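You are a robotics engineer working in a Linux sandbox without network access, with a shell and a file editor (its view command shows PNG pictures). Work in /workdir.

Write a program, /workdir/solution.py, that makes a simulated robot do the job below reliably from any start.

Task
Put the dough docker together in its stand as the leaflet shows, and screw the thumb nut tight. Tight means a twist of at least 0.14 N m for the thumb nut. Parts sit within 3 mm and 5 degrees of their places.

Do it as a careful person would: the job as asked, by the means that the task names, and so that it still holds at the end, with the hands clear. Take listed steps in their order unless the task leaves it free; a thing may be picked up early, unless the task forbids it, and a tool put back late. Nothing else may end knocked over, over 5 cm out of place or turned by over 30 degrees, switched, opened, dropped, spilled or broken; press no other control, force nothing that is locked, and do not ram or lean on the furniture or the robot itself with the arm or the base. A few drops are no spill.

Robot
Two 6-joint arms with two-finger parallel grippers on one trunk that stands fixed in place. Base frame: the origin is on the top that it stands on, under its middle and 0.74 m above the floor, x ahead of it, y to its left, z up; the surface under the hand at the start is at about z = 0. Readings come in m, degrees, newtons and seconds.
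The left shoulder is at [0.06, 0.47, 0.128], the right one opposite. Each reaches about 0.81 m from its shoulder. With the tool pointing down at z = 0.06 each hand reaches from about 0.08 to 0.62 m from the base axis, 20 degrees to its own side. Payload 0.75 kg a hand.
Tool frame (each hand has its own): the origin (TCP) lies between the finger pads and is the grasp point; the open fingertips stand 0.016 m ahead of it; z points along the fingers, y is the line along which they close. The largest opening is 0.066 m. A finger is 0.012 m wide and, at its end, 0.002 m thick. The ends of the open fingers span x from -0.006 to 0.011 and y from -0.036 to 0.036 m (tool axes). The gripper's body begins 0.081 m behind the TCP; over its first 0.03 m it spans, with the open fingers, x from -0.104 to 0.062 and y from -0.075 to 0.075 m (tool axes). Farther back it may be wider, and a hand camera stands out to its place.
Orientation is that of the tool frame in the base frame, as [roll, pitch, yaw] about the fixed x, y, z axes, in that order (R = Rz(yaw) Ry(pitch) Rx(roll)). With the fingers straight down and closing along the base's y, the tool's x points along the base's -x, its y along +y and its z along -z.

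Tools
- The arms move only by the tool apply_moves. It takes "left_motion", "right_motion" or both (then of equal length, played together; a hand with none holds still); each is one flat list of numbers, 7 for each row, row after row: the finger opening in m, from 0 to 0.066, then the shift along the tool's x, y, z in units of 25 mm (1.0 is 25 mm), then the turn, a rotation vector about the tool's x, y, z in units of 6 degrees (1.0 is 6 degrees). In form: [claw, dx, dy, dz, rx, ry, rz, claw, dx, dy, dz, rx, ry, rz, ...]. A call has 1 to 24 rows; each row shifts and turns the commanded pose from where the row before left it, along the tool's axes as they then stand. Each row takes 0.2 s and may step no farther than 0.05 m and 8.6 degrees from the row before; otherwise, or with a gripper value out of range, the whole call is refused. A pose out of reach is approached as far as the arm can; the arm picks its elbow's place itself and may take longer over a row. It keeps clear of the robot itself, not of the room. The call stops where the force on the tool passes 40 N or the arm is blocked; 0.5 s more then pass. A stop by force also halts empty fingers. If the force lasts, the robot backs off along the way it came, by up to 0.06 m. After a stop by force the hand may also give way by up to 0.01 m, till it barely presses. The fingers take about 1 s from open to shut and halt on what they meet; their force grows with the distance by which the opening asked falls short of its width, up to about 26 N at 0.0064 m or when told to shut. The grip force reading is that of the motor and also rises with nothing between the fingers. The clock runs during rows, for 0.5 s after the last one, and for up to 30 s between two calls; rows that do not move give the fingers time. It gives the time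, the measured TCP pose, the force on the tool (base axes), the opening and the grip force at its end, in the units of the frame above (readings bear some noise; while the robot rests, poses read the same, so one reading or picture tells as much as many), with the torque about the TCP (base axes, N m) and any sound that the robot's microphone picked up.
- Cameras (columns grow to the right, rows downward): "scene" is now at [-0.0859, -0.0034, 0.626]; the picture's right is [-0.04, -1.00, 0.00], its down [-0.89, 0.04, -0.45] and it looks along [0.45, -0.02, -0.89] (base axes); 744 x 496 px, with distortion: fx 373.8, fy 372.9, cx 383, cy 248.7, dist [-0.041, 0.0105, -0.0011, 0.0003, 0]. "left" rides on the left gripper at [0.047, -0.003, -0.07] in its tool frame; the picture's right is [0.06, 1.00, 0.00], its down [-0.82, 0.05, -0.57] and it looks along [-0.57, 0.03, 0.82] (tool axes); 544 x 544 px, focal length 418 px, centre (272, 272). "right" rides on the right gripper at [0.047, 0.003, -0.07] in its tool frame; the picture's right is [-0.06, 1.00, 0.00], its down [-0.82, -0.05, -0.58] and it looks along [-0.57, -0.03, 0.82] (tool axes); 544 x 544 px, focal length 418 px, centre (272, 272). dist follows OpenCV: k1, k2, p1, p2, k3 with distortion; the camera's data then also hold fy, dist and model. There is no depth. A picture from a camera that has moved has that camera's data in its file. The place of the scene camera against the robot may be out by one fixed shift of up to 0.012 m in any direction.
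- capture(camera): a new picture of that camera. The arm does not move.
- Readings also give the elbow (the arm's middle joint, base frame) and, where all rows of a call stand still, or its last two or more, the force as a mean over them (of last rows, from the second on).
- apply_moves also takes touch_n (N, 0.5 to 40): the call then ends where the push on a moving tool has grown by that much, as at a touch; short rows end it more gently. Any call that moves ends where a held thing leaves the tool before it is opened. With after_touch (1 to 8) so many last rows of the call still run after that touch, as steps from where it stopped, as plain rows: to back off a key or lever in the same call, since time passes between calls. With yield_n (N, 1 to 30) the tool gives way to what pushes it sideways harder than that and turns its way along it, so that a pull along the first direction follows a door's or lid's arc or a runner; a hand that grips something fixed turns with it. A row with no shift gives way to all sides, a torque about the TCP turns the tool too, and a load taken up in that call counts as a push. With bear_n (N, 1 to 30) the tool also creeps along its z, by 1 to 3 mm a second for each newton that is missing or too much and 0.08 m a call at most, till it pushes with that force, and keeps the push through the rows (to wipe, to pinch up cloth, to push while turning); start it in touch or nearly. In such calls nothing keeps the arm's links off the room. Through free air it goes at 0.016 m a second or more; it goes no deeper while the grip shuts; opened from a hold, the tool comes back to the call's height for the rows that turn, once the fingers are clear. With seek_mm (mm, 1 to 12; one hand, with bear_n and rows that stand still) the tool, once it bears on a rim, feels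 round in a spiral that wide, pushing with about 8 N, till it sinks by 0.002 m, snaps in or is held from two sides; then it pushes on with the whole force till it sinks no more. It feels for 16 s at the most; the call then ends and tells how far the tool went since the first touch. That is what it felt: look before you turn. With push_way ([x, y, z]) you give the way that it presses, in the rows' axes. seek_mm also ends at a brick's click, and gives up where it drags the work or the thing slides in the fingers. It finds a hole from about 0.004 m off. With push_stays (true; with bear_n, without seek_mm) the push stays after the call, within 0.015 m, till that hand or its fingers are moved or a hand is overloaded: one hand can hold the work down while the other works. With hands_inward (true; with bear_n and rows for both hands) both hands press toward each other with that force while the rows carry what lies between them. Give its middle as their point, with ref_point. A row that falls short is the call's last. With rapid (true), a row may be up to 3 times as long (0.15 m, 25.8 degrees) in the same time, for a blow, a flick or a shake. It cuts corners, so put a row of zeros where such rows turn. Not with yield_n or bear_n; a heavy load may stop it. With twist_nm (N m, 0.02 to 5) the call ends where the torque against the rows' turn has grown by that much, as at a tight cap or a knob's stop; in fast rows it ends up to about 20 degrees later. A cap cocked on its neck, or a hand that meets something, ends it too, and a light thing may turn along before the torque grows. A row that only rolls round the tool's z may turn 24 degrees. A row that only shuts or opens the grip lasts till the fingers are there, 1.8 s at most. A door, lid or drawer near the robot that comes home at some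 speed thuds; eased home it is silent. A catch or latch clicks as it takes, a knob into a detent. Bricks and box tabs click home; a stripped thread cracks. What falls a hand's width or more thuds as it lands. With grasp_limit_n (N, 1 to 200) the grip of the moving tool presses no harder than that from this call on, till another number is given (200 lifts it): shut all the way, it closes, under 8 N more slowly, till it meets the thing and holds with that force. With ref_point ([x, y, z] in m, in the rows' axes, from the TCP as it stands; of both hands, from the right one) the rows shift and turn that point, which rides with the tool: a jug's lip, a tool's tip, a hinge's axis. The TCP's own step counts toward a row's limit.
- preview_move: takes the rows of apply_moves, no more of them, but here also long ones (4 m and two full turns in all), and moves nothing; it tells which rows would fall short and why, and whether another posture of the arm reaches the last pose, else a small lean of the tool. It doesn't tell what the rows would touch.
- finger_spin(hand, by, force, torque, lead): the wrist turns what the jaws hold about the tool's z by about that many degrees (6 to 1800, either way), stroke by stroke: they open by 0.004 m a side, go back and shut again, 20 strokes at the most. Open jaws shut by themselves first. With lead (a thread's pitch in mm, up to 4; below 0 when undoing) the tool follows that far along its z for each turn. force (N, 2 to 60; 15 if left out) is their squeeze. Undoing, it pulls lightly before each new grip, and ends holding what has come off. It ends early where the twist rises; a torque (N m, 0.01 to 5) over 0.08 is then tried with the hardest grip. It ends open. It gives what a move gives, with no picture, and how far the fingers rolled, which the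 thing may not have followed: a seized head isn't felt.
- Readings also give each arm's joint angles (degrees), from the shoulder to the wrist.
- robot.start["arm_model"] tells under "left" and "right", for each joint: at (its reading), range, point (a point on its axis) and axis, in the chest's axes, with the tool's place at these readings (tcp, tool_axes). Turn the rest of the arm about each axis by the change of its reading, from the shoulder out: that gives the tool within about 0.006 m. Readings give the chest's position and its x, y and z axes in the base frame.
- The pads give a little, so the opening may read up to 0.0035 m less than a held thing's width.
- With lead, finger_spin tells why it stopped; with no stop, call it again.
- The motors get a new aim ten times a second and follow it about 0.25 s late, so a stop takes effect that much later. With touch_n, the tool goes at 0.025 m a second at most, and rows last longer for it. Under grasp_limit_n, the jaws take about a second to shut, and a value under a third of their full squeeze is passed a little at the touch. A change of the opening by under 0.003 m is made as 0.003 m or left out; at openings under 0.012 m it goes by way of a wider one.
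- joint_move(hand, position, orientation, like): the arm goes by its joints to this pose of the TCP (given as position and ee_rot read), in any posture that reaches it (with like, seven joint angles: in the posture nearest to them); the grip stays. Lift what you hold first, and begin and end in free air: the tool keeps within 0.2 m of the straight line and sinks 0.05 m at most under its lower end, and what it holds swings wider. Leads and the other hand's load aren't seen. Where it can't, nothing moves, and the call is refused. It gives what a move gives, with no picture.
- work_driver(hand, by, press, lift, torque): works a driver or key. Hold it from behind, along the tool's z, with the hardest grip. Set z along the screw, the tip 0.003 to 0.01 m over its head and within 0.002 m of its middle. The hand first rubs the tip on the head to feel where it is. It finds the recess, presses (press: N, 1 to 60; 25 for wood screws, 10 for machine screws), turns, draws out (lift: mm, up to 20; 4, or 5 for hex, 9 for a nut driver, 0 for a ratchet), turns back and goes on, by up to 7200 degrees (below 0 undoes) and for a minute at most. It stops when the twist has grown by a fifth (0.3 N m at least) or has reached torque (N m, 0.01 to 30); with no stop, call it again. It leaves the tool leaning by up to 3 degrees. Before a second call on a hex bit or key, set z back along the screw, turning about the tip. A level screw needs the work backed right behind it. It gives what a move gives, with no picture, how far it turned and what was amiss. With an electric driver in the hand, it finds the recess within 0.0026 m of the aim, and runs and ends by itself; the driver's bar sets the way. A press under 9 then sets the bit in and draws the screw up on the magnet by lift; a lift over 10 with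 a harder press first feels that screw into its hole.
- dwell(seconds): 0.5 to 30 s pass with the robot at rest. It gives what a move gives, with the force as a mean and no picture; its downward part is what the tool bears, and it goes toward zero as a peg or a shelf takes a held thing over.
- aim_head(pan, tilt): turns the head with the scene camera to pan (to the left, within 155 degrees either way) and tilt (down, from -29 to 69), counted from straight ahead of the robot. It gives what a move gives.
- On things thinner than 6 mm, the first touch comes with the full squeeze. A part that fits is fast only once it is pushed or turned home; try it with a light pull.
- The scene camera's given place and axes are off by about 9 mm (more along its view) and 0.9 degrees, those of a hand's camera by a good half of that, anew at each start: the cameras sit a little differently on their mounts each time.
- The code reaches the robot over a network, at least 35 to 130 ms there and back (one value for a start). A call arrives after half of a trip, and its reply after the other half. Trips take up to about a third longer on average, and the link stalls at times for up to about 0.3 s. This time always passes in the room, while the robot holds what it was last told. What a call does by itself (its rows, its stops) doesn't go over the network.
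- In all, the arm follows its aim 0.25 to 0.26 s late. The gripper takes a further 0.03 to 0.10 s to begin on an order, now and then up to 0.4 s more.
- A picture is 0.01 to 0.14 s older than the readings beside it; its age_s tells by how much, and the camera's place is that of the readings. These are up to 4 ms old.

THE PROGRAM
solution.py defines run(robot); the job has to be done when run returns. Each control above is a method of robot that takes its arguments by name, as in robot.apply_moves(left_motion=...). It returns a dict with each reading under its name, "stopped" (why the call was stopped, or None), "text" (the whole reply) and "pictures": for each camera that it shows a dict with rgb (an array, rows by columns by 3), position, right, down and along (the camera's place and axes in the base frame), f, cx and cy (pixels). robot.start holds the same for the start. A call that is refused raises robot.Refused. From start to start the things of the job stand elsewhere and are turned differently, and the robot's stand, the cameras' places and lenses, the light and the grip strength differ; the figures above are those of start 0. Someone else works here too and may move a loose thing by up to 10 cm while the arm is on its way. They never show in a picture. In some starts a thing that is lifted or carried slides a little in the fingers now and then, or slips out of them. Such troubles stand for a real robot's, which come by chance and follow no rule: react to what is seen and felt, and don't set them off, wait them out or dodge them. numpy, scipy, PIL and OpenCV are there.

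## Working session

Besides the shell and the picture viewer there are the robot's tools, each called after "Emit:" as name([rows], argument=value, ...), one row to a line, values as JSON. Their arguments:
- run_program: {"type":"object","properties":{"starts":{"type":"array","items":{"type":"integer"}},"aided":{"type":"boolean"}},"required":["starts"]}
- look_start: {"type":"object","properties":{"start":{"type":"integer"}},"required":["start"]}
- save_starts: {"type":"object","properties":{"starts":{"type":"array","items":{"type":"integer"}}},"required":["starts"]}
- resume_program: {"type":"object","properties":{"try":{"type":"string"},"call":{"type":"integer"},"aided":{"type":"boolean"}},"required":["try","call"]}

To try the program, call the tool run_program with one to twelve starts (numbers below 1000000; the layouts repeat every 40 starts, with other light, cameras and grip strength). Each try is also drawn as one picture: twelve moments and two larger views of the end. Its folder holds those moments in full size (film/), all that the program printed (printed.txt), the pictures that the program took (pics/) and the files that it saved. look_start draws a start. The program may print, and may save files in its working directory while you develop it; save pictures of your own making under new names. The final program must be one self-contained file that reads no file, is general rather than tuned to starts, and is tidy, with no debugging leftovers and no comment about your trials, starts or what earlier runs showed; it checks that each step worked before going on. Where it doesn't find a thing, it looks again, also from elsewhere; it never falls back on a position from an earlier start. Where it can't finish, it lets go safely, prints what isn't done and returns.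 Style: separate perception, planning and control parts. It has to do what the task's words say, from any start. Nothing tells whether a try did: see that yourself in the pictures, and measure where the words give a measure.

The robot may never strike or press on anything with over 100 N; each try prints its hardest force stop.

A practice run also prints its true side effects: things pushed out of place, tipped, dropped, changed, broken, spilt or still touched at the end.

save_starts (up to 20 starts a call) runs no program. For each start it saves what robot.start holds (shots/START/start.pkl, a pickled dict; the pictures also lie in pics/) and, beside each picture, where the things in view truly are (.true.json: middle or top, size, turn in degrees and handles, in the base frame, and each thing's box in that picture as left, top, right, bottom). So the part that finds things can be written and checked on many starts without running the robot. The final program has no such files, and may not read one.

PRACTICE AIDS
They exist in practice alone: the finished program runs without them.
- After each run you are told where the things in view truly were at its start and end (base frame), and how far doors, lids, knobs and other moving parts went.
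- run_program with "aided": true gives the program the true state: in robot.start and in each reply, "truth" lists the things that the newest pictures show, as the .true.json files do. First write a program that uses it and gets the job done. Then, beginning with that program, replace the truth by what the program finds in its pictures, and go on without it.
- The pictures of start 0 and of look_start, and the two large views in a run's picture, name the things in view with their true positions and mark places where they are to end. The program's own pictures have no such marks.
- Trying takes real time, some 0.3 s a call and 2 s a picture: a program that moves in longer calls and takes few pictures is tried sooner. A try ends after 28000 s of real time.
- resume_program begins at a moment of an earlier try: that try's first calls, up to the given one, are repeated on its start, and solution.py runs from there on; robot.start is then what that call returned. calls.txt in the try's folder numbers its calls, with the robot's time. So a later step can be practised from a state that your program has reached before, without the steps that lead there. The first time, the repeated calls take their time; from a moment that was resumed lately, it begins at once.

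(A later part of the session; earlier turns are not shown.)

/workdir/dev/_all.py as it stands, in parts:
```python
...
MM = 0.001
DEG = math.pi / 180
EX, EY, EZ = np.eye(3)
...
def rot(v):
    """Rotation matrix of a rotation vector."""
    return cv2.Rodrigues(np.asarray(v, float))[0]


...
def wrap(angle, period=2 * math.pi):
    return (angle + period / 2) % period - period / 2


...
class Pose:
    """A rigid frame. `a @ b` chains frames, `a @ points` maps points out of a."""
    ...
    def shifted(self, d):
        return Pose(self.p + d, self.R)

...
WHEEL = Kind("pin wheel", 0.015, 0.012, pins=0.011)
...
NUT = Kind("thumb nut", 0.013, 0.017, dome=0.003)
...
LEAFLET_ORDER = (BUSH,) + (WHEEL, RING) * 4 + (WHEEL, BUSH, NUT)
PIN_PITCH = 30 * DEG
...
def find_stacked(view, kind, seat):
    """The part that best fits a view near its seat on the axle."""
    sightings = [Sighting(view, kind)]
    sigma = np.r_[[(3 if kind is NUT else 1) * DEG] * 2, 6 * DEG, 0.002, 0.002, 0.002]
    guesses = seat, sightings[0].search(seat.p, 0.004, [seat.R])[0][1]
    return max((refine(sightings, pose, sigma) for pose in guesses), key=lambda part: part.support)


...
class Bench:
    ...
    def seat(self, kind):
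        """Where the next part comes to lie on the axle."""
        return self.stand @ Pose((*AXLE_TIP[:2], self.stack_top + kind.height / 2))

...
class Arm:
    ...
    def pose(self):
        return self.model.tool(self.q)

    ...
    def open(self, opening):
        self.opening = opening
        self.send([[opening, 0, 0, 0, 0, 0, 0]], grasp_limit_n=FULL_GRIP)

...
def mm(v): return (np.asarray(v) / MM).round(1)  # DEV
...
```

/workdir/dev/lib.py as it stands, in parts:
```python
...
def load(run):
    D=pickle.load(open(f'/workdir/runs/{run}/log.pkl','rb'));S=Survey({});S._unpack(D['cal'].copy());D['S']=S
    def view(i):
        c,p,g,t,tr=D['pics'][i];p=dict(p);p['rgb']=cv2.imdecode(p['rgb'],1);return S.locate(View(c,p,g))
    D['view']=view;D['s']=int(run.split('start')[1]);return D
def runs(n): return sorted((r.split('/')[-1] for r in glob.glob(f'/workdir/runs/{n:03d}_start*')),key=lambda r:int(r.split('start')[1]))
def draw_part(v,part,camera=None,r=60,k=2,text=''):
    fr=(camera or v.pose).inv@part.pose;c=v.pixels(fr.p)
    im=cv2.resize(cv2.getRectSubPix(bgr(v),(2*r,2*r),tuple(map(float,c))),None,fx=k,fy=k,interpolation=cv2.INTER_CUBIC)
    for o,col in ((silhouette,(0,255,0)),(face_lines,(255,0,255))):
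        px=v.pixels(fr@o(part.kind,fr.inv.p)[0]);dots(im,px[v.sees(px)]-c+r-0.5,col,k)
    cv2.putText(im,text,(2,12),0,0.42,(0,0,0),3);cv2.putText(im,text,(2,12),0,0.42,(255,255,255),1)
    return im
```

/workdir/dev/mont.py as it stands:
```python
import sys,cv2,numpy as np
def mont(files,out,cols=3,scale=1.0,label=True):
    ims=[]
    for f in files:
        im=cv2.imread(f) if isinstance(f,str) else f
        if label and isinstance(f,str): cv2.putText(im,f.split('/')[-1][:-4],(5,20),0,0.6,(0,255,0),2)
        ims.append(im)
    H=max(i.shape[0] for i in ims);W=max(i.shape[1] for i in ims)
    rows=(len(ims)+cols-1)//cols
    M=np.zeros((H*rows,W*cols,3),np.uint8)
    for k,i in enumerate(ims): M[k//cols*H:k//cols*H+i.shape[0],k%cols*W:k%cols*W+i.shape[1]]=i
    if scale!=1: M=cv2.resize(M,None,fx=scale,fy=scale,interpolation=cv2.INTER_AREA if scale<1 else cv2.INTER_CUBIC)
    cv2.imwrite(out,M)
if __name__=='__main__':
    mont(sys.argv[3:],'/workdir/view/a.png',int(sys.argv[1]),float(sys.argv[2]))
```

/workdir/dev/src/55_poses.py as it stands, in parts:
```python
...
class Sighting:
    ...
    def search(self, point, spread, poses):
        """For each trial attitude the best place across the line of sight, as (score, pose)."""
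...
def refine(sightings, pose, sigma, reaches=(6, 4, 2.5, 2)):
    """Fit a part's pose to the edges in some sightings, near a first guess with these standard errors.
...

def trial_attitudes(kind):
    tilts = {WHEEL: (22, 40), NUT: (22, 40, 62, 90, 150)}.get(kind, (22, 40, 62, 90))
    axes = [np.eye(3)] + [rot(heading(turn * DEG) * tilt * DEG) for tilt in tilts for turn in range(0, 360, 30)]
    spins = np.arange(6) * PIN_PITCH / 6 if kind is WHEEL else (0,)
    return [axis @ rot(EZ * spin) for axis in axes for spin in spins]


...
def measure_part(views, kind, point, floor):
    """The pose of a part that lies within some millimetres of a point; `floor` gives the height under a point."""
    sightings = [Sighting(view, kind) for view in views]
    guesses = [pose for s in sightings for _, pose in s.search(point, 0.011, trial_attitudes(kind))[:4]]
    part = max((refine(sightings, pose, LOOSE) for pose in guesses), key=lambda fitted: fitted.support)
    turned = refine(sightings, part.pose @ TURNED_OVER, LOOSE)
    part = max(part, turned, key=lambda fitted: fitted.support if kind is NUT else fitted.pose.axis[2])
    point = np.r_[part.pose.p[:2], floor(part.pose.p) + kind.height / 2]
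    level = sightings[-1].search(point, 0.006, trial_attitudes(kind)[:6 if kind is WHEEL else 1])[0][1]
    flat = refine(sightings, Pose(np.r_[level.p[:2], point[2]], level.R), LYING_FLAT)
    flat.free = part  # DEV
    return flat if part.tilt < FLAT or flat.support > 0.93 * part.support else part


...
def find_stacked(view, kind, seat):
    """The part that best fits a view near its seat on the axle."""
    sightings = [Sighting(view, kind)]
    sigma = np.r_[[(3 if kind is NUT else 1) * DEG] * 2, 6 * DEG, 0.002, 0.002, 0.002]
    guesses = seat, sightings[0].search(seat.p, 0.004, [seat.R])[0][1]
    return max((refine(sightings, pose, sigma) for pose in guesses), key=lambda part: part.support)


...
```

```bash
cd /workdir; grep -v settle runs/018_start2/say.txt | tail -62 | cut -c1-170
```

```text
797 #117   hover [-0.4  0.8 -6.8]
798 #117   down [ 0.6  0.1 -0.9] [-1.7, 2.7, 0.3]
799 #117   down [ 0.6 -0.1  4.9] [-2.7, 3.1, -0.3]
800 #117   down [-0.4 -0.2 10.2] [-2.0, 3.4, 0.4]
801 #117   down [-0.  -0.3 17.4] [2.4, -7.0, 2.3]
802 #118   held p[ 3.3  0.1 13.7] lean 18.5 roll -0.3 s0.63 gap 49.6
802 #118   on [  0.    0.5 -18.3]
813 #119 stack [ 1.   1.6 -0.7] s0.67 sight 31
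817 #120 ===== 10 end bush [ 147.5 -264.5   14. ] s0.67 loose 2
827 #122 inspect right [ 150.1 -262.4   12.5] off [ 2.6  2.1 -1.5] tilt 0 s0.79 2
832 #122   grasp True 48.0 [ 65.   4. 124.   0.  76.   2.]
833 #123   again [-0.8 -0.4  0.9] s0.83
838 #123   gap 30.9 expect p[ 2.7  0.2 14.7] lean 24.8 roll -0.0 s0.00
841 #124   held p[ 2.9  0.  14.5] lean 25.7 roll 0.0 s0.84 gap 30.0
846 #124 at axle [ 70.  17.  78.  18.  67. 128.]
848 #125   held p[ 2.9  0.  14.2] lean 24.5 roll 1.1 s0.73 gap 30.0
848 #125   tip [1.3 2.7 0. ] 22.3
852 #125   hover [-0.2  0.3 -7. ]
852 #125   down [-1.   0.5 -0.9] [-2.8, -5.9, -1.3]
854 #125   down [-0.1  0.   4. ] [-2.1, -6.9, -0.4]
854 #125   down [ 0.1 -0.   8.1] [1.6, 6.0, 2.7]
856 #125   down [-0.3 -0.5 14. ] [2.6, 5.5, 4.4]
856 #125   down [-0.1  0.1 17.7] [2.2, 6.2, 3.5]
857 #126   held p[ 2.8 -0.  14.4] lean 27.3 roll 1.3 s0.80 gap 30.0
857 #126   on [ -0.1  -0.3 -18.1]
863 #127 stack [ 0.5 -0.6 -3.2] s0.71 sight 22
867 #128 ===== 11 thumb nut [ 173.  -204.5   14. ] s0.11 loose 1
877 #130 inspect right [ 186.3 -211.3   16.6] off [13.3 -6.8  2.6] tilt 0 s0.71 2
882 #130   grasp True 42.0 [ 55.  10. 115.  12.  75.  26.]
883 #131   again [-0.8  0.7  1.3] s0.72
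888 #131   gap 25.6 expect p[ 3.4 -0.4 12. ] lean 24.8 roll 0.6 s0.00
892 #132   held p[ 4.5 -0.  12.6] lean 25.2 roll 0.6 s0.73 gap 25.0
896 #132 at axle [ 68.  20.  73.  20.  72. 119.]
897 #133   held p[ 4.3  0.  12.7] lean 25.3 roll 0.7 s0.81 gap 25.0
897 #133   tip [1.5 2.2 0. ] 27.7
900 #133   hover [ 0.5  0.3 -0.3]
900 #133   down [ 0.5 -0.9  4.1] [2.3, 7.3, 0.5]
901 #133   down [ 1.5 -0.6  4.2] [0.1, 2.3, 1.3]
902 #133   down [ 1.4 -0.6  4.3] [1.7, 5.8, 2.6]
903 #134   held p[ 5.   0.2 12.2] lean 25.7 roll 0.6 s0.51 gap 25.0
903 #134   on [-1.6  1.  -3.5]
908 #135 stack [ 1.4 -0.6 -0.9] s0.82 sight 22
908 #135 screw left lean 3.7
927 #135 friction [-0.005  0.014  0.01  -0.01 ]
929 #136 nut [171.4  54.9 160.8] tilt 0.5 s0.78
945 #136   stroke [  75.2   14.9   81.1   -2.    85.8 -129.1] gap 24.8 twist 0.00 sunk 0.0
950 #137 nut [170.8  54.2 159.5] tilt 0.7 s0.82
964 #137   stroke [  75.6   15.7   80.9   -2.3   86.1 -129.4] gap 25.2 twist 0.00 sunk 1.4
969 #138 nut [170.7  54.1 158.5] tilt 0.5 s0.84
982 #138   stroke [  75.2   15.7   81.    -1.9   86.1 -129.1] gap 24.8 twist 0.00 sunk 2.4
987 #139 nut [170.6  54.5 157.5] tilt 0.5 s0.84
1001 #139   stroke [  75.5   15.6   81.1   -2.    85.9 -129.5] gap 24.8 twist 0.00 sunk 3.3
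1006 #140 nut [170.9  54.  156.4] tilt 0.5 s0.84
1021 #140   stroke [  75.2   15.5   81.4   -2.2   85.3 -129.2] gap 25.2 twist 0.00 sunk 4.4
1026 #141 nut [170.5  54.2 155.5] tilt 0.6 s0.80
1042 #141   stroke [  75.5   15.7   81.2   -2.1   85.8 -129.2] gap 24.8 twist 0.00 sunk 5.3
1047 #142 nut [170.4  54.3 154.4] tilt 0.5 s0.82
1064 #142   stroke [  75.3   15.6   81.3   -2.1   85.4 -129.3] gap 24.8 twist 0.00 sunk 6.4
1070 #143 nut [170.5  54.  153.4] tilt 0.7 s0.81
1112 #143   wind up [-0.01  0.12  0.22  0.22  0.21  0.24  0.18  0.09  0.12  0.16] grip 33.0
1112 #143   stroke [ 75.   16.2  81.3  -2.8  85.7 -52.1] gap 24.6 twist 0.24 sunk 7.4
1119 #143 END cpu 57
```

View /workdir/runs/018_start2/film.png

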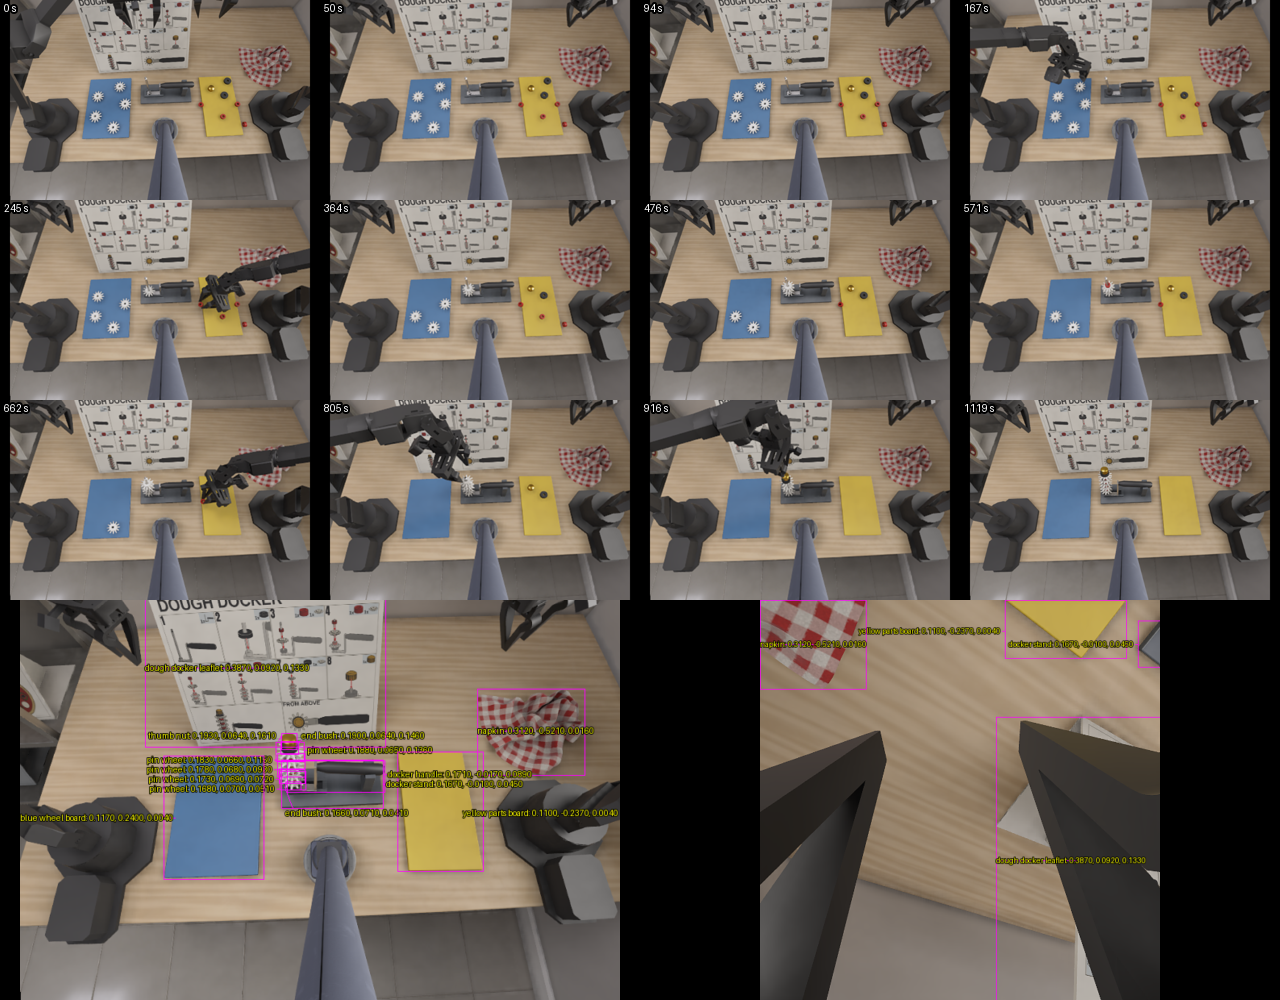

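```bash
cd /workdir; for s in 1 9 3; do grep -E "screw|friction|wind up|END" runs/018_start$s/say.txt; tail -4 runs/018_start$s/say.txt | head -1; done; tail -42 runs/018_start2/calls.txt | cut -c1-220; ls -la runs/018_start2 runs/018_start1| head -30
```

```text
805 #121 screw left lean 1.5
826 #121 friction [0.026 0.023 0.014 0.004]
1015 #129   wind up [0.09 0.17 0.23 0.22 0.22 0.24] grip 24.0
1023 #129 END cpu 47
984 #129   settle [-0.5 -0.1 -0.   1.   0.3 -0.2]
781 #121 screw left lean 0.0
800 #121 friction [ 0.033  0.003  0.002 -0.003]
965 #129   wind up [-0.03  0.07  0.25] grip 33.0
971 #129 END cpu 48
946 #129   settle [ 0.1  0.1 -0.8  0.9  0.3 -0.2]
929 #139 screw left lean 0.0
949 #139 friction [0.013 0.023 0.016 0.012]
1137 #147   wind up [-0.03  0.18  0.22  0.24  0.22  0.23  0.24] grip 33.5
1146 #147 END cpu 59
1102 #147   settle [-0.3 -0.4 -0.6  0.9  0.4  0.3]
840 1068.4 s apply_moves
841 1069.5 s dwell
842 1069.6 s capture
843 1070.4 s apply_moves
844 1071.4 s apply_moves
845 1080.0 s apply_moves
846 1082.6 s apply_moves
847 1083.3 s apply_moves
848 1084.4 s dwell
849 1085.5 s dwell
850 1086.3 s apply_moves
851 1087.4 s dwell
852 1088.4 s dwell
853 1089.2 s apply_moves
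854 1090.3 s dwell
855 1091.4 s dwell
856 1092.2 s apply_moves
857 1093.2 s dwell
858 1094.3 s dwell
859 1095.1 s apply_moves
860 1096.2 s dwell
861 1097.3 s dwell
862 1098.0 s apply_moves
863 1099.1 s dwell
864 1100.2 s dwell
865 1101.0 s apply_moves
866 1102.1 s dwell
867 1103.1 s dwell
868 1103.9 s apply_moves
869 1105.0 s dwell
870 1106.1 s dwell
871 1106.9 s apply_moves
872 1107.9 s dwell
873 1109.0 s dwell
874 1109.8 s apply_moves
875 1110.9 s dwell
876 1112.0 s dwell
877 1113.1 s apply_moves
878 1113.9 s apply_moves
879 1115.7 s apply_moves
880 1115.8 s preview_move
881 1119.0 s apply_moves
runs/018_start1:
total 47080
drwxr-xr-x  4 agent agent     4096 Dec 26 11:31 .
drwxr-xr-x 45 agent agent     4096 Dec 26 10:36 ..
-rw-r--r--  1 agent agent    17403 Jan  1  1970 calls.txt
drwxr-xr-x  2 agent agent     4096 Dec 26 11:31 film
-rw-r--r--  1 agent agent  1447924 Jan  1  1970 film.png
-rw-r--r--  1 agent agent 46583865 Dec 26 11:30 log.pkl
drwxr-xr-x  2 agent agent    12288 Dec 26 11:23 pics
-rw-r--r--  1 agent agent       65 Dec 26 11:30 printed.txt
-rw-r--r--  1 agent agent    17427 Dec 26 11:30 say.txt
-rw-r--r--  1 agent agent    95296 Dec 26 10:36 solution.py

runs/018_start2:
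total 53392
drwxr-xr-x  4 agent agent     4096 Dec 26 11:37 .
drwxr-xr-x 45 agent agent     4096 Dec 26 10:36 ..
-rw-r--r--  1 agent agent    19630 Jan  1  1970 calls.txt
drwxr-xr-x  2 agent agent     4096 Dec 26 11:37 film
-rw-r--r--  1 agent agent  1361667 Jan  1  1970 film.png
-rw-r--r--  1 agent agent 53136178 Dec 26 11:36 log.pkl
drwxr-xr-x  2 agent agent    12288 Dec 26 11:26 pics
-rw-r--r--  1 agent agent      139 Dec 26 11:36 printed.txt
-rw-r--r--  1 agent agent    19045 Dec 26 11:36 say.txt
-rw-r--r--  1 agent agent    95296 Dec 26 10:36 solution.py
```

```bash
cd /workdir; ls -l --time-style=+%T runs/018_start1/pics/*.png | awk '{print $6,$7}' | sed 's#runs/018_start1/pics/##' | awk 'NR%10==1' | tr '\n' ' '; echo; grep -v settle runs/018_start1/say.txt | grep -E "=====|cal|screw" | cut -c1-90; df -h /workdir | tail -1; du -sh runs; python3 - <<'E'
import sys;sys.path.insert(0,'dev')
from lib import *
D=load('018_start1')
for i in range(0,len(D['pics']),10): print(i,D['pics'][i][3],end='; ')
E
```

```text
00:00:00 000_left.png 00:00:00 045_left.png 00:00:00 096_right.png 00:00:00 157_right.png 00:00:00 215_scene.png 00:00:00 273_left.png 00:00:00 331_right.png 00:00:00 394_left.png 00:00:00 454_scene.png 00:00:00 509_right.png 00:00:00 569_left.png 00:00:00 628_right.png 00:00:00 684_right.png 00:00:00 781_left.png 
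100 #18 cal {'left': 0.97, 'right': 0.92} 18
100 #19 ===== 0 end bush [  92. -176.   14.] s0.30 loose 12
169 #28 ===== 1 pin wheel [200. 205.  14.] s0.64 loose 11
231 #37 ===== 2 spacer ring [ 183.5 -297.5   14. ] s0.53 loose 10
291 #45 ===== 3 pin wheel [161.  287.5  14. ] s0.62 loose 9
345 #53 ===== 4 spacer ring [  50.  -300.5   14. ] s0.41 loose 8
398 #61 ===== 5 pin wheel [116. 193.  14.] s0.65 loose 7
454 #69 ===== 6 spacer ring [  48.5 -224.    14. ] s0.47 loose 6
509 #77 ===== 7 pin wheel [ 81.5 272.5  14. ] s0.65 loose 5
566 #85 ===== 8 spacer ring [  48.5 -182.    14. ] s0.45 loose 4
618 #93 ===== 9 pin wheel [  0.5 265.   14. ] s0.51 loose 3
652 #98 ===== 9 pin wheel [134. 280.  14.] s0.65 loose 3
706 #106 ===== 10 end bush [ -11.5 -263.    14. ] s0.40 loose 2
755 #114 ===== 11 thumb nut [ 138.5 -275.    14. ] s0.15 loose 1
805 #121 screw left lean 1.5
/dev/vda        252G  3.2G   78G   4% /
1.6G	runs
0 13.0; 10 63.4; 20 109.0; 30 178.9; 40 247.0; 50 321.3; 60 393.5; 70 459.9; 80 526.8; 90 592.5; 100 661.5; 110 727.2; 120 798.5; 
```

```bash
cd /workdir; sed -n 1,75p runs/018_start1/say.txt | cut -c1-130
```

```text
100 #18 cal {'left': 0.97, 'right': 0.92} 18
100 #19 ===== 0 end bush [  92. -176.   14.] s0.30 loose 12
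115 #21 inspect right [  93.6 -174.1   12.4] off [ 1.6  1.9 -1.6] tilt 0 s0.81 2
122 #21   grasp True 48.0 [ 67.  -6. 137.  31.  45.  88.]
124 #22   again [-1.2  0.2 -0.3] s0.92
126 #22   settle [-0.2  0.2 -0.9  0.1  0.2 -0.5]
127 #22   settle [-0.3  1.1  0.4  0.8  0.4 -0. ]
128 #22   settle [-0.3 -0.7 -0.   0.3  0.6  0.1]
130 #22   gap 31.3 expect p[ 2.3 -0.7 14.8] lean 23.4 roll 0.2 s0.00
134 #23   held p[ 1.   0.  15.1] lean 23.5 roll 0.9 s0.84 gap 30.8
137 #23 at axle [ 70.  20.  72.  18.  71. 125.]
138 #24   held p[ 1.2 -0.  14.9] lean 23.0 roll 0.6 s0.76 gap 30.8
138 #24   tip [1.4 1.1 0. ] 27.6
140 #25   held p[ 1.1  0.1 15. ] lean 23.0 roll -0.2 s0.77 gap 30.8
140 #25   tip [0.9 0.9 0. ] 26.8
143 #25   settle [ 0.2 -1.  -3.3  0.5  0.3  0.3]
144 #25   settle [ 1.   1.4 -2.5  1.   0.6 -0.1]
145 #25   settle [ 1.7 -1.5 -1.7  0.4 -0.1 -0.2]
145 #25   settle [ 1.4  0.3  1.   0.5 -0.2 -0.3]
146 #25   settle [ 0.2  0.   0.1  0.  -0.5 -0.4]
147 #25   hover [-0.5  0.5 -0.8]
148 #25   down [0.4 0.3 5.7] [3.0, 7.4, 2.7]
149 #25   down [-0.3  0.2  9.3] [-0.1, -2.4, -1.7]
150 #25   down [ 0.9  0.1 16.7] [1.8, 8.6, 3.4]
151 #25   down [ 0.5  0.7 22.9] [1.9, 10.7, 1.7]
152 #26   held p[ 1.1  0.1 15. ] lean 24.2 roll 0.8 s0.75 gap 30.8
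152 #26   on [ -0.3  -0.7 -23.2]
164 #27 stack [ 1.8 -2.  -2.9] s0.48 sight 31
169 #28 ===== 1 pin wheel [200. 205.  14.] s0.64 loose 11
179 #30 inspect left [200.5 205.2  14. ] off [0.5 0.2 0. ] tilt 0 s0.73 2
182 #30   grasp True 66.0 [  71.   -8.  136.  -17.   42. -120.]
183 #31   again [-0.3  0.   0.6] s0.72
186 #31   settle [-0.2 -0.8  0.6 -0.  -0.4 -0.3]
188 #31   gap 50.2 expect p[ 3.7  0.8 12. ] lean 14.6 roll 0.1 s0.00
191 #32   held p[ 3.1  0.  12.7] lean 15.8 roll 0.5 s0.70 gap 49.7
201 #32 at axle [ 68.  -3. 102.   9.  68. 140.]
202 #33   held p[ 2.8 -0.  13.3] lean 17.7 roll 0.3 s0.67 gap 49.7
202 #33   tip [-0.1 -1.6  0. ] 8.7
204 #34   held p[ 2.8 -0.  13.3] lean 17.4 roll -0.2 s0.68 gap 49.7
204 #34   tip [ 0.1 -1.5  0. ] 13.4
207 #34   settle [-0.2  0.6 -3.8 -0.1  0.5 -0.2]
208 #34   settle [ 0.8  0.4 -0.8 -0.6 -0.  -0. ]
209 #34   settle [ 1.5 -0.2  0.3 -1.  -0.2 -0. ]
210 #34   settle [ 1.   0.9 -0.3 -0.5 -0.3  0. ]
210 #34   settle [ 0.1  0.2  0.  -0.7 -0.1  0.2]
211 #34   hover [-0.2  0.  -6.3]
212 #34   down [0.7 0.  0. ] [-1.9, 3.9, -0.2]
213 #34   down [-0.  -0.2  6.6] [-2.2, 4.4, -1.0]
214 #34   down [ 0.2 -0.8 13.5] [3.4, -9.0, 0.9]
216 #34   down [ 0.3 -0.4 19.5] [0.6, -3.5, 2.6]
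217 #35   held p[ 2.7 -0.  13.8] lean 16.8 roll 0.4 s0.61 gap 49.7
217 #35   on [ -0.3   0.7 -20.2]
228 #36 stack [-0.1  2.8 -1.2] s0.36 sight 32
231 #37 ===== 2 spacer ring [ 183.5 -297.5   14. ] s0.53 loose 10
242 #39 inspect right [ 183.6 -295.5   12.9] off [ 0.1  2.  -1.1] tilt 0 s0.87 2
246 #39   grasp True 37.0 [ 69.  -1. 131. -15.  70. -25.]
247 #40   again [-0.6 -1.5 -0.5] s0.88
250 #40   settle [-0.7  0.2 -0.5  0.3 -0.1  0.2]
252 #40   gap 20.5 expect p[ 2.1  0.7 14.7] lean 24.3 roll 0.1 s0.00
256 #41   held p[ 2.7 -0.  14. ] lean 24.7 roll 0.2 s0.83 gap 19.7
262 #41 at axle [ 68.  24.  66.  21.  77. 116.]
263 #42   held p[ 2.8 -0.  13.1] lean 25.1 roll 0.5 s0.85 gap 19.7
263 #42   tip [1.  1.6 0. ] 17.3
265 #42   settle [-0.  -0.3 -3.5  0.3  0.9  0.1]
266 #42   settle [ 0.1 -0.1 -3.5  0.4  0.9  0.1]
267 #42   settle [ 0.3  0.2 -3.5  0.4  0.9  0. ]
268 #42   settle [-0.4 -0.9 -4.   0.2  1.   0.2]
269 #42   settle [-0.1  0.2 -3.4  0.6  0.9  0.2]
270 #42   hover [ 0.5  0.1 -6.9]
270 #42   down [-0.4 -0.7 -3.5] [1.6, 7.1, 3.1]
272 #42   down [-0.3  0.2  1.8] [2.8, 7.2, 2.6]
273 #42   down [ 0.5 -0.   8.8] [2.5, 7.6, 2.2]
274 #42   down [-0.9 -0.2 17.3] [0.3, 2.9, 3.9]
275 #43   held p[ 2.8  0.  13.1] lean 25.5 roll 0.5 s0.71 gap 19.7
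275 #43   on [  0.9   0.2 -17.7]
```

```bash
cd /workdir/dev; cat > t12.py <<'E'
from lib import *
for r in runs(18):
    D=load(r);print(r)
    for R in D['rec']:
        if R['tag']=='stack' and R['kind']=='pin wheel':
            out=[]
            for i in (R['pic']-2,R['pic']-1,R['pic']):
                tr=D['pics'][i][4];tr=tr['things'] if isinstance(tr,dict) else tr
                w=max([t for t in tr if t['name']=='pin wheel'],key=lambda t:t['centre'][2])
                out.append((round(w['centre'][2]*1000),round(wrap(w['yaw'],30),1),w['tilt']))
            print('  ',out,'est yaw %.1f'%wrap(math.atan2(R['pose'][1][1,0],R['pose'][1][0,0])/DEG,30))
    tr=D['pics'][-1][4];tr=tr['things'] if isinstance(tr,dict) else tr
print([t for t in tr if 'nut' in t['name'] or 'handle' in t['name']])
E
python3 t12.py; ls ../start0/pics
```

```text
018_start1
   [(180, 0.0, 1), (142, 0.0, 3), (41, 5.0, 0)] est yaw 2.8
   [(180, 0.0, 1), (144, 0.0, 3), (63, 10.0, 0)] est yaw -0.6
   [(182, 0.0, 1), (142, 0.0, 2), (85, 2.0, 0)] est yaw 2.4
   [(179, 0.0, 1), (143, 0.0, 3), (106, 1.0, 0)] est yaw 1.1
   [(183, 0.0, 1), (142, 0.0, 2), (128, 7.0, 0)] est yaw 5.1
018_start2
   [(180, 0.0, 1), (144, -1.0, 2), (41, 0.0, 0)] est yaw 0.7
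   [(180, 0.0, 2), (142, -1.0, 3), (63, 5.0, 0)] est yaw 2.6
   [(180, 0.0, 2), (145, -1.0, 2), (85, -13.0, 0)] est yaw -1.1
   [(179, 0.0, 1), (141, 0.0, 2), (106, -2.0, 0)] est yaw -1.2
   [(182, 0.0, 2), (144, 0.0, 1), (128, -1.0, 0)] est yaw -0.4
018_start3
   [(182, -1.0, 2), (145, 0.0, 3), (41, 12.0, 0)] est yaw 4.2
   [(182, 0.0, 1), (143, 0.0, 3), (63, 1.0, 0)] est yaw 0.9
   [(184, -1.0, 2), (147, 0.0, 3), (85, 2.0, 0)] est yaw 2.5
   [(183, -1.0, 2), (145, 0.0, 3), (106, -1.0, 0)] est yaw -0.9
   [(182, 0.0, 1), (143, 0.0, 3), (128, 0.0, 0)] est yaw 0.4
018_start9
   [(182, 0.0, 1), (141, 0.0, 1), (41, -8.0, 0)] est yaw -3.5
   [(182, 0.0, 1), (143, 0.0, 2), (63, -5.0, 0)] est yaw -4.1
   [(182, 0.0, 1), (145, 0.0, 2), (85, -7.0, 0)] est yaw -3.0
   [(181, 0.0, 1), (143, 0.0, 2), (106, 1.0, 0)] est yaw 1.5
   [(183, 0.0, 0), (144, 0.0, 2), (128, 0.0, 0)] est yaw 0.0
[{'name': 'thumb nut', 'centre': [0.217, 0.06, 0.154], 'size': [0.026, 0.026, 0.017], 'yaw': 173.0, 'tilt': 0, 'foot_top_z': [0.146, 0.163]}, {'name': 'docker handle', 'centre': [0.217, -0.025, 0.084], 'size': [0.193, 0.024, 0.143], 'yaw': -90.0, 'tilt': 0, 'foot_top_z': [0.012, 0.155]}]
000_left.json
000_left.png
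000_right.json
000_right.png
000_scene.json
000_scene.png
```

```bash
cd /workdir/dev; python3 - <<'E'
import cv2,glob
im=cv2.imread(sorted(glob.glob('/workdir/runs/018_start9/pics/*scene.png'))[2])
print(im.shape)
cv2.imwrite('/workdir/view/a.png',cv2.resize(im[0:200,200:540],None,fx=3.5,fy=3.5,interpolation=cv2.INTER_CUBIC))
E
ls /workdir/view /workdir/pics | head -30
```

```text
(496, 744, 3)
/workdir/pics:

/workdir/view:
a.png
scenes0.png
scenes12.png
scenes16.png
scenes4.png
scenes8.png
```

View /workdir/view/a.png

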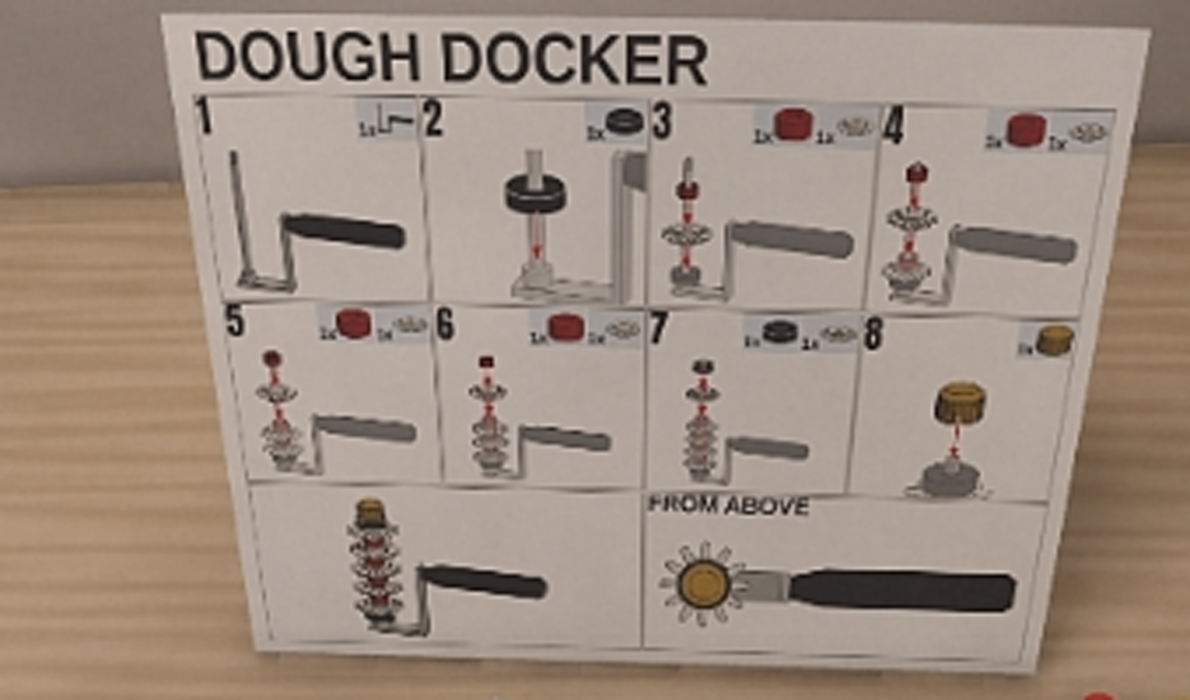

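```bash
cd /workdir/dev; cat > t13.py <<'E'
from lib import *
ims=[]
for r in runs(int(sys.argv[1])):
    D=load(r);pos=[];neg=[]
    for R in D['rec']:
        if R['tag']=='stack':
            n=R['n'];v=D['view'](R['pic']);k=LEAFLET_ORDER[n];seat=Pose(*R['seat'])
            p=find_stacked(v,k,seat);pos.append('%s%.2f/%+.0f'%(k.name[0],p.support,(p.pose.p[2]-seat.p[2])/MM))
            if r.endswith('start1'): ims.append(draw_part(v,p,r=100,k=1.5,text=pos[-1]))
            if n<11:
                k2=LEAFLET_ORDER[n+1];s2=seat.shifted(EZ*((k.height+k2.height)/2+(0.008 if k2 is NUT else 0)))
                p=find_stacked(v,k2,s2);neg.append('%s%.2f/%+.0f'%(k2.name[0],p.support,(p.pose.p[2]-s2.p[2])/MM))
    print(r,'\n +',' '.join(pos),'\n -         ',' '.join(neg))
mont(ims,'/workdir/view/a.png',4)
E
python3 t13.py 18
```

```text
018_start1 
 + e0.48/-3 p0.36/-1 s0.63/-3 p0.28/-3 s0.67/-4 p0.63/-1 s0.67/-4 p0.60/-1 s0.68/-4 p0.39/-0 e0.67/-2 t0.86/-0 
 -          p0.19/-1 s0.16/+1 p0.20/-2 s0.20/+1 p0.18/-1 s0.17/+1 p0.26/+0 s0.18/+0 p0.21/-3 e0.23/-0 t0.16/-0
018_start2 
 + e0.66/-3 p0.65/-0 s0.73/-3 p0.32/-0 s0.67/-4 p0.23/+2 s0.68/-5 p0.61/-1 s0.71/-4 p0.67/-1 e0.71/-3 t0.82/-1 
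 -          p0.20/+0 s0.18/+0 p0.25/-0 s0.19/+2 p0.23/+0 s0.14/+2 p0.25/-0 s0.16/+2 p0.26/-4 e0.19/+0 t0.32/-0
018_start3 
 + e0.61/-1 p0.26/-0 s0.69/-2 p0.65/-2 s0.69/-2 p0.66/-2 s0.65/-2 p0.59/-2 s0.70/-2 p0.64/-2 e0.74/-2 t0.84/+0 
 -          p0.19/-0 s0.21/+1 p0.24/+0 s0.19/+3 p0.24/-2 s0.25/+2 p0.22/-3 s0.24/+1 p0.21/-3 e0.20/-3 t0.12/+0
018_start9 
 + e0.60/-0 p0.27/-0 s0.75/-1 p0.60/-1 s0.74/-1 p0.34/-0 s0.71/-2 p0.66/-1 s0.70/-1 p0.68/-1 e0.74/-1 t0.81/+1 
 -          p0.26/+0 s0.17/+1 p0.26/+0 s0.15/+2 p0.27/+0 s0.16/+2 p0.26/-3 s0.21/+1 p0.22/-0 e0.23/-3 t0.41/+1
```

View /workdir/view/a.png

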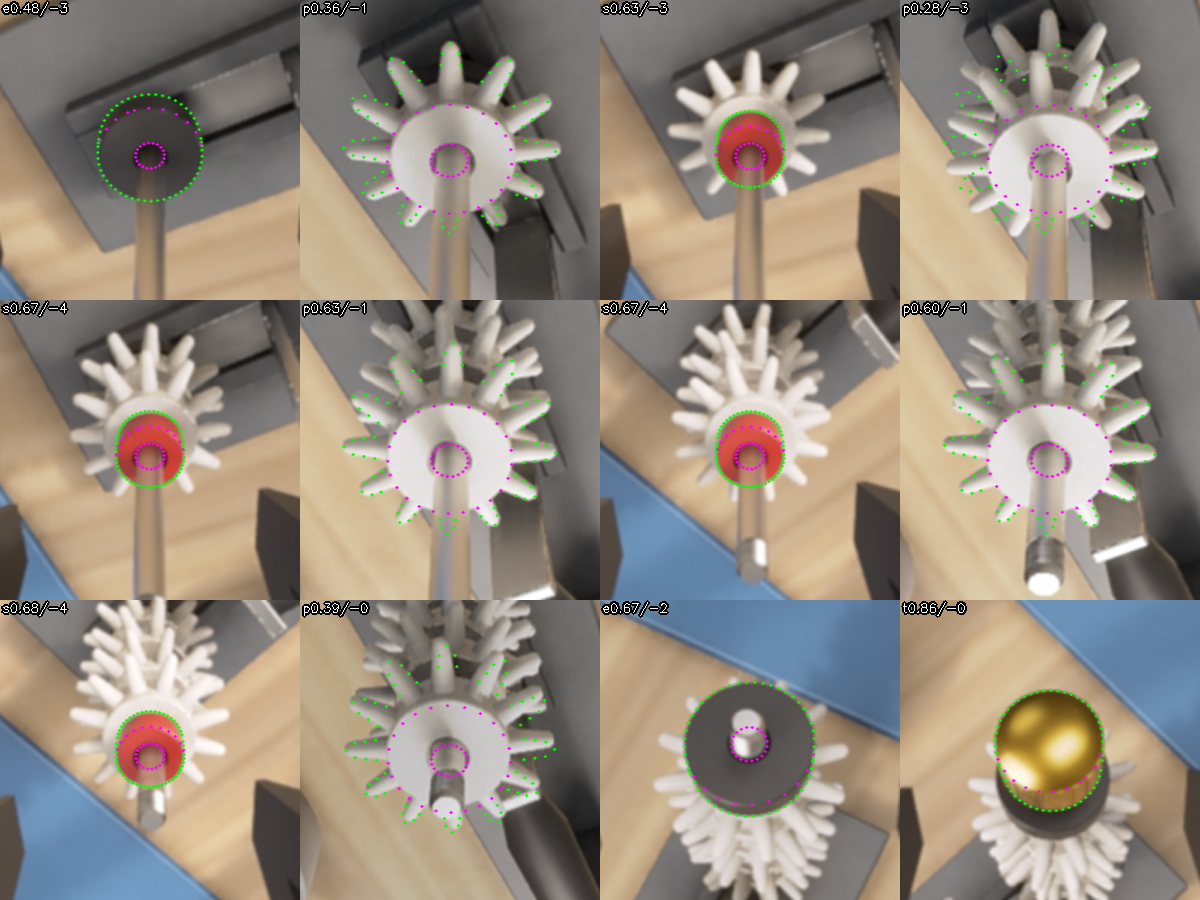

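```bash
cd /workdir; grep -E "fixture|SETBACK|lay down" runs/018_*/say.txt | cut -c1-170; echo; grep -B14 -A3 -m1 "SETBACK" runs/018_start2/say.txt | cut -c1-140; grep -B22 -m1 "fixture" runs/018_start9/say.txt | grep -v down | cut -c1-140
```

```text
runs/018_start1/say.txt:398 #61 fixture moved yellow [0.0018 0.0009 0.0021] 120 144
runs/018_start1/say.txt:644 #97 lay down [131.8 280.   15. ] tilt 0
runs/018_start2/say.txt:249 #40 SETBACK the fingers did not get round the spacer ring
runs/018_start2/say.txt:500 #77 lay down [ 185.7 -296.8   16.7] tilt 165
runs/018_start2/say.txt:666 #98 lay down [ 225.1 -184.    16.5] tilt 15
runs/018_start2/say.txt:675 #99 fixture moved yellow [ 0.0034  0.0025 -0.0221] 121 109
runs/018_start2/say.txt:755 #111 lay down [136.6 257.1  16. ] tilt 0
runs/018_start3/say.txt:127 #22 SETBACK the end bush is no longer where it was
runs/018_start3/say.txt:560 #84 SETBACK the left arm was stopped: stopped in row 1 (left hand): the held thing left the tool; the commanded pose is now the measured one
runs/018_start3/say.txt:566 #85 fixture moved blue [-0.0016  0.0019 -0.0088] 175 170
runs/018_start3/say.txt:590 #89 lay down [135.4 263.3  16.2] tilt 0
runs/018_start3/say.txt:599 #90 fixture moved blue [ 0.0003 -0.002   0.012 ] 184 170
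runs/018_start3/say.txt:785 #118 lay down [ 161.4 -188.7   17.5] tilt 15
runs/018_start3/say.txt:869 #131 lay down [ 123.1 -293.6   20.6] tilt 15
runs/018_start9/say.txt:621 #97 lay down [137.6 260.4  15.9] tilt 0

204 #34   down [ 0.3 -0.6 17.8] [-1.7, 5.2, -0.6]
205 #35   held p[ 2.9  0.  14.4] lean 18.3 roll -0.8 s0.68 gap 49.6
205 #35   on [ -0.2   0.5 -18.3]
216 #36 stack [ 0.3  2.4 -0.3] s0.65 sight 31
220 #37 ===== 2 spacer ring [ 107.  -159.5   14. ] s0.54 loose 10
233 #39 inspect right [ 109.3 -158.5    7.5] off [ 2.3  1.  -6.5] tilt 34 s0.80 2
241 #39   grasp False 31.0 [ 70.  -8. 141.  29.  33. 127.]
242 #40   again [-0.5  1.   1.4] s0.79
245 #40   settle [ 0.6  0.4 -3.1 -0.2  0.1 -0. ]
246 #40   settle [ 0.7 -0.3 -2.8 -0.2  0.2 -0. ]
246 #40   settle [-0.4 -2.7 -3.  -1.4  0.9  1.4]
247 #40   settle [-0.2 -2.7 -3.3 -1.8  1.8  0.9]
248 #40   settle [-0.  -1.2 -3.3 -1.5  1.   1.3]
249 #40   settle [-0.1 -1.3 -3.2 -1.6  0.9  1.1]
249 #40 SETBACK the fingers did not get round the spacer ring
255 #41 ===== 2 spacer ring [  99.5 -312.5   14. ] s0.54 loose 10
266 #43 inspect right [ 101.9 -310.1   13.1] off [ 2.4  2.4 -0.9] tilt 0 s0.84 2
270 #43   grasp True 37.0 [ 70.  -6. 137.   4.  73.   7.]
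```

```bash
cd /workdir/dev; cat > t14.py <<'E'
from lib import *
def things(tr): return tr['things'] if isinstance(tr,dict) else (tr or [])
for r in runs(int(sys.argv[1])):
    D=load(r);last={}
    for i,(c,p,g,t,tr) in enumerate(D['pics']):
        for th in things(tr):
            if any(n in th['name'] for n in ('board','stand','handle','leaflet')):
                x=np.r_[th['centre'],th['yaw']/1000]
                if th['name'] in last and np.abs(x-last[th['name']]).max()>0.0015: print(r,i,c,t,th['name'],mm(x-last[th['name']]));last[th['name']]=x
                last.setdefault(th['name'],x)
E
python3 t14.py 18
```

```text
018_start1 41 right 255.5 yellow parts board [2. 0. 0. 0.]
018_start2 42 right 259.7 yellow parts board [ 0.  3.  0. -1.]
018_start2 98 right 663.0 yellow parts board [ 3.  0.  0. -1.]
018_start3 86 left 570.8 blue wheel board [-2.  2.  0.  0.]
018_start3 89 left 586.3 blue wheel board [ 1. -2.  0.  0.]
```

```bash
cd /workdir/dev
python3 - <<'E'
import re
def sub(f,a,b,n=1):
    s=open(f).read();assert s.count(a)>=1,(f,a);open(f,'w').write(s.replace(a,b) if n==0 else s.replace(a,b,n))
P='src/55_poses.py'
sub(P,'''    guesses = seat, sightings[0].search(seat.p, 0.004, [seat.R])[0][1]
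    return max((refine(sightings, pose, sigma) for pose in guesses), key=lambda part: part.support)''',
'''    guesses = [seat] + [pose for _, pose in sightings[0].search(seat.p, 0.004, [seat.R @ spin for spin in spins(kind)])[:3]]
    return max((refine(sightings, pose, sigma) for pose in guesses), key=lambda part: part.support)''')
sub(P,'''def trial_attitudes(kind):''','''def spins(kind):
    return [rot(EZ * k * PIN_PITCH / 6) for k in range(6 if kind is WHEEL else 1)]


def trial_attitudes(kind):''')
sub(P,'''    spins = np.arange(6) * PIN_PITCH / 6 if kind is WHEEL else (0,)
    return [axis @ rot(EZ * spin) for axis in axes for spin in spins]''','''    return [axis @ spin for axis in axes for spin in spins(kind)]''')
sub(P,'trial_attitudes(kind)[:6 if kind is WHEEL else 1])','spins(kind))')
E
python3 t13.py 18
```

```text
018_start1 
 + e0.48/-3 p0.55/-1 s0.63/-3 p0.61/-1 s0.67/-4 p0.63/-1 s0.67/-4 p0.62/-1 s0.68/-4 p0.65/-1 e0.67/-2 t0.86/-0 
 -          p0.19/-1 s0.16/+1 p0.23/-2 s0.20/+1 p0.25/+1 s0.17/+1 p0.26/+0 s0.18/+0 p0.22/-1 e0.23/-0 t0.16/-0
018_start2 
 + e0.66/-3 p0.65/-0 s0.73/-3 p0.65/-1 s0.67/-4 p0.61/-1 s0.68/-5 p0.61/-1 s0.71/-4 p0.67/-1 e0.71/-3 t0.82/-1 
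 -          p0.23/-0 s0.18/+0 p0.25/-0 s0.19/+2 p0.23/+0 s0.14/+2 p0.25/-0 s0.16/+2 p0.26/-4 e0.19/+0 t0.32/-0
018_start3 
 + e0.61/-1 p0.59/-1 s0.69/-2 p0.65/-2 s0.69/-2 p0.66/-2 s0.65/-2 p0.59/-2 s0.70/-2 p0.64/-2 e0.74/-2 t0.84/+0 
 -          p0.19/-0 s0.21/+1 p0.28/-3 s0.19/+3 p0.24/-2 s0.25/+2 p0.22/-3 s0.24/+1 p0.21/-3 e0.20/-3 t0.12/+0
018_start9 
 + e0.60/-0 p0.72/-1 s0.75/-1 p0.64/-1 s0.74/-1 p0.64/-1 s0.71/-2 p0.66/-1 s0.70/-1 p0.68/-1 e0.74/-1 t0.81/+1 
 -          p0.26/+0 s0.17/+1 p0.29/-2 s0.15/+2 p0.27/+0 s0.16/+2 p0.30/-3 s0.21/+1 p0.27/-2 e0.23/-3 t0.41/+1
```

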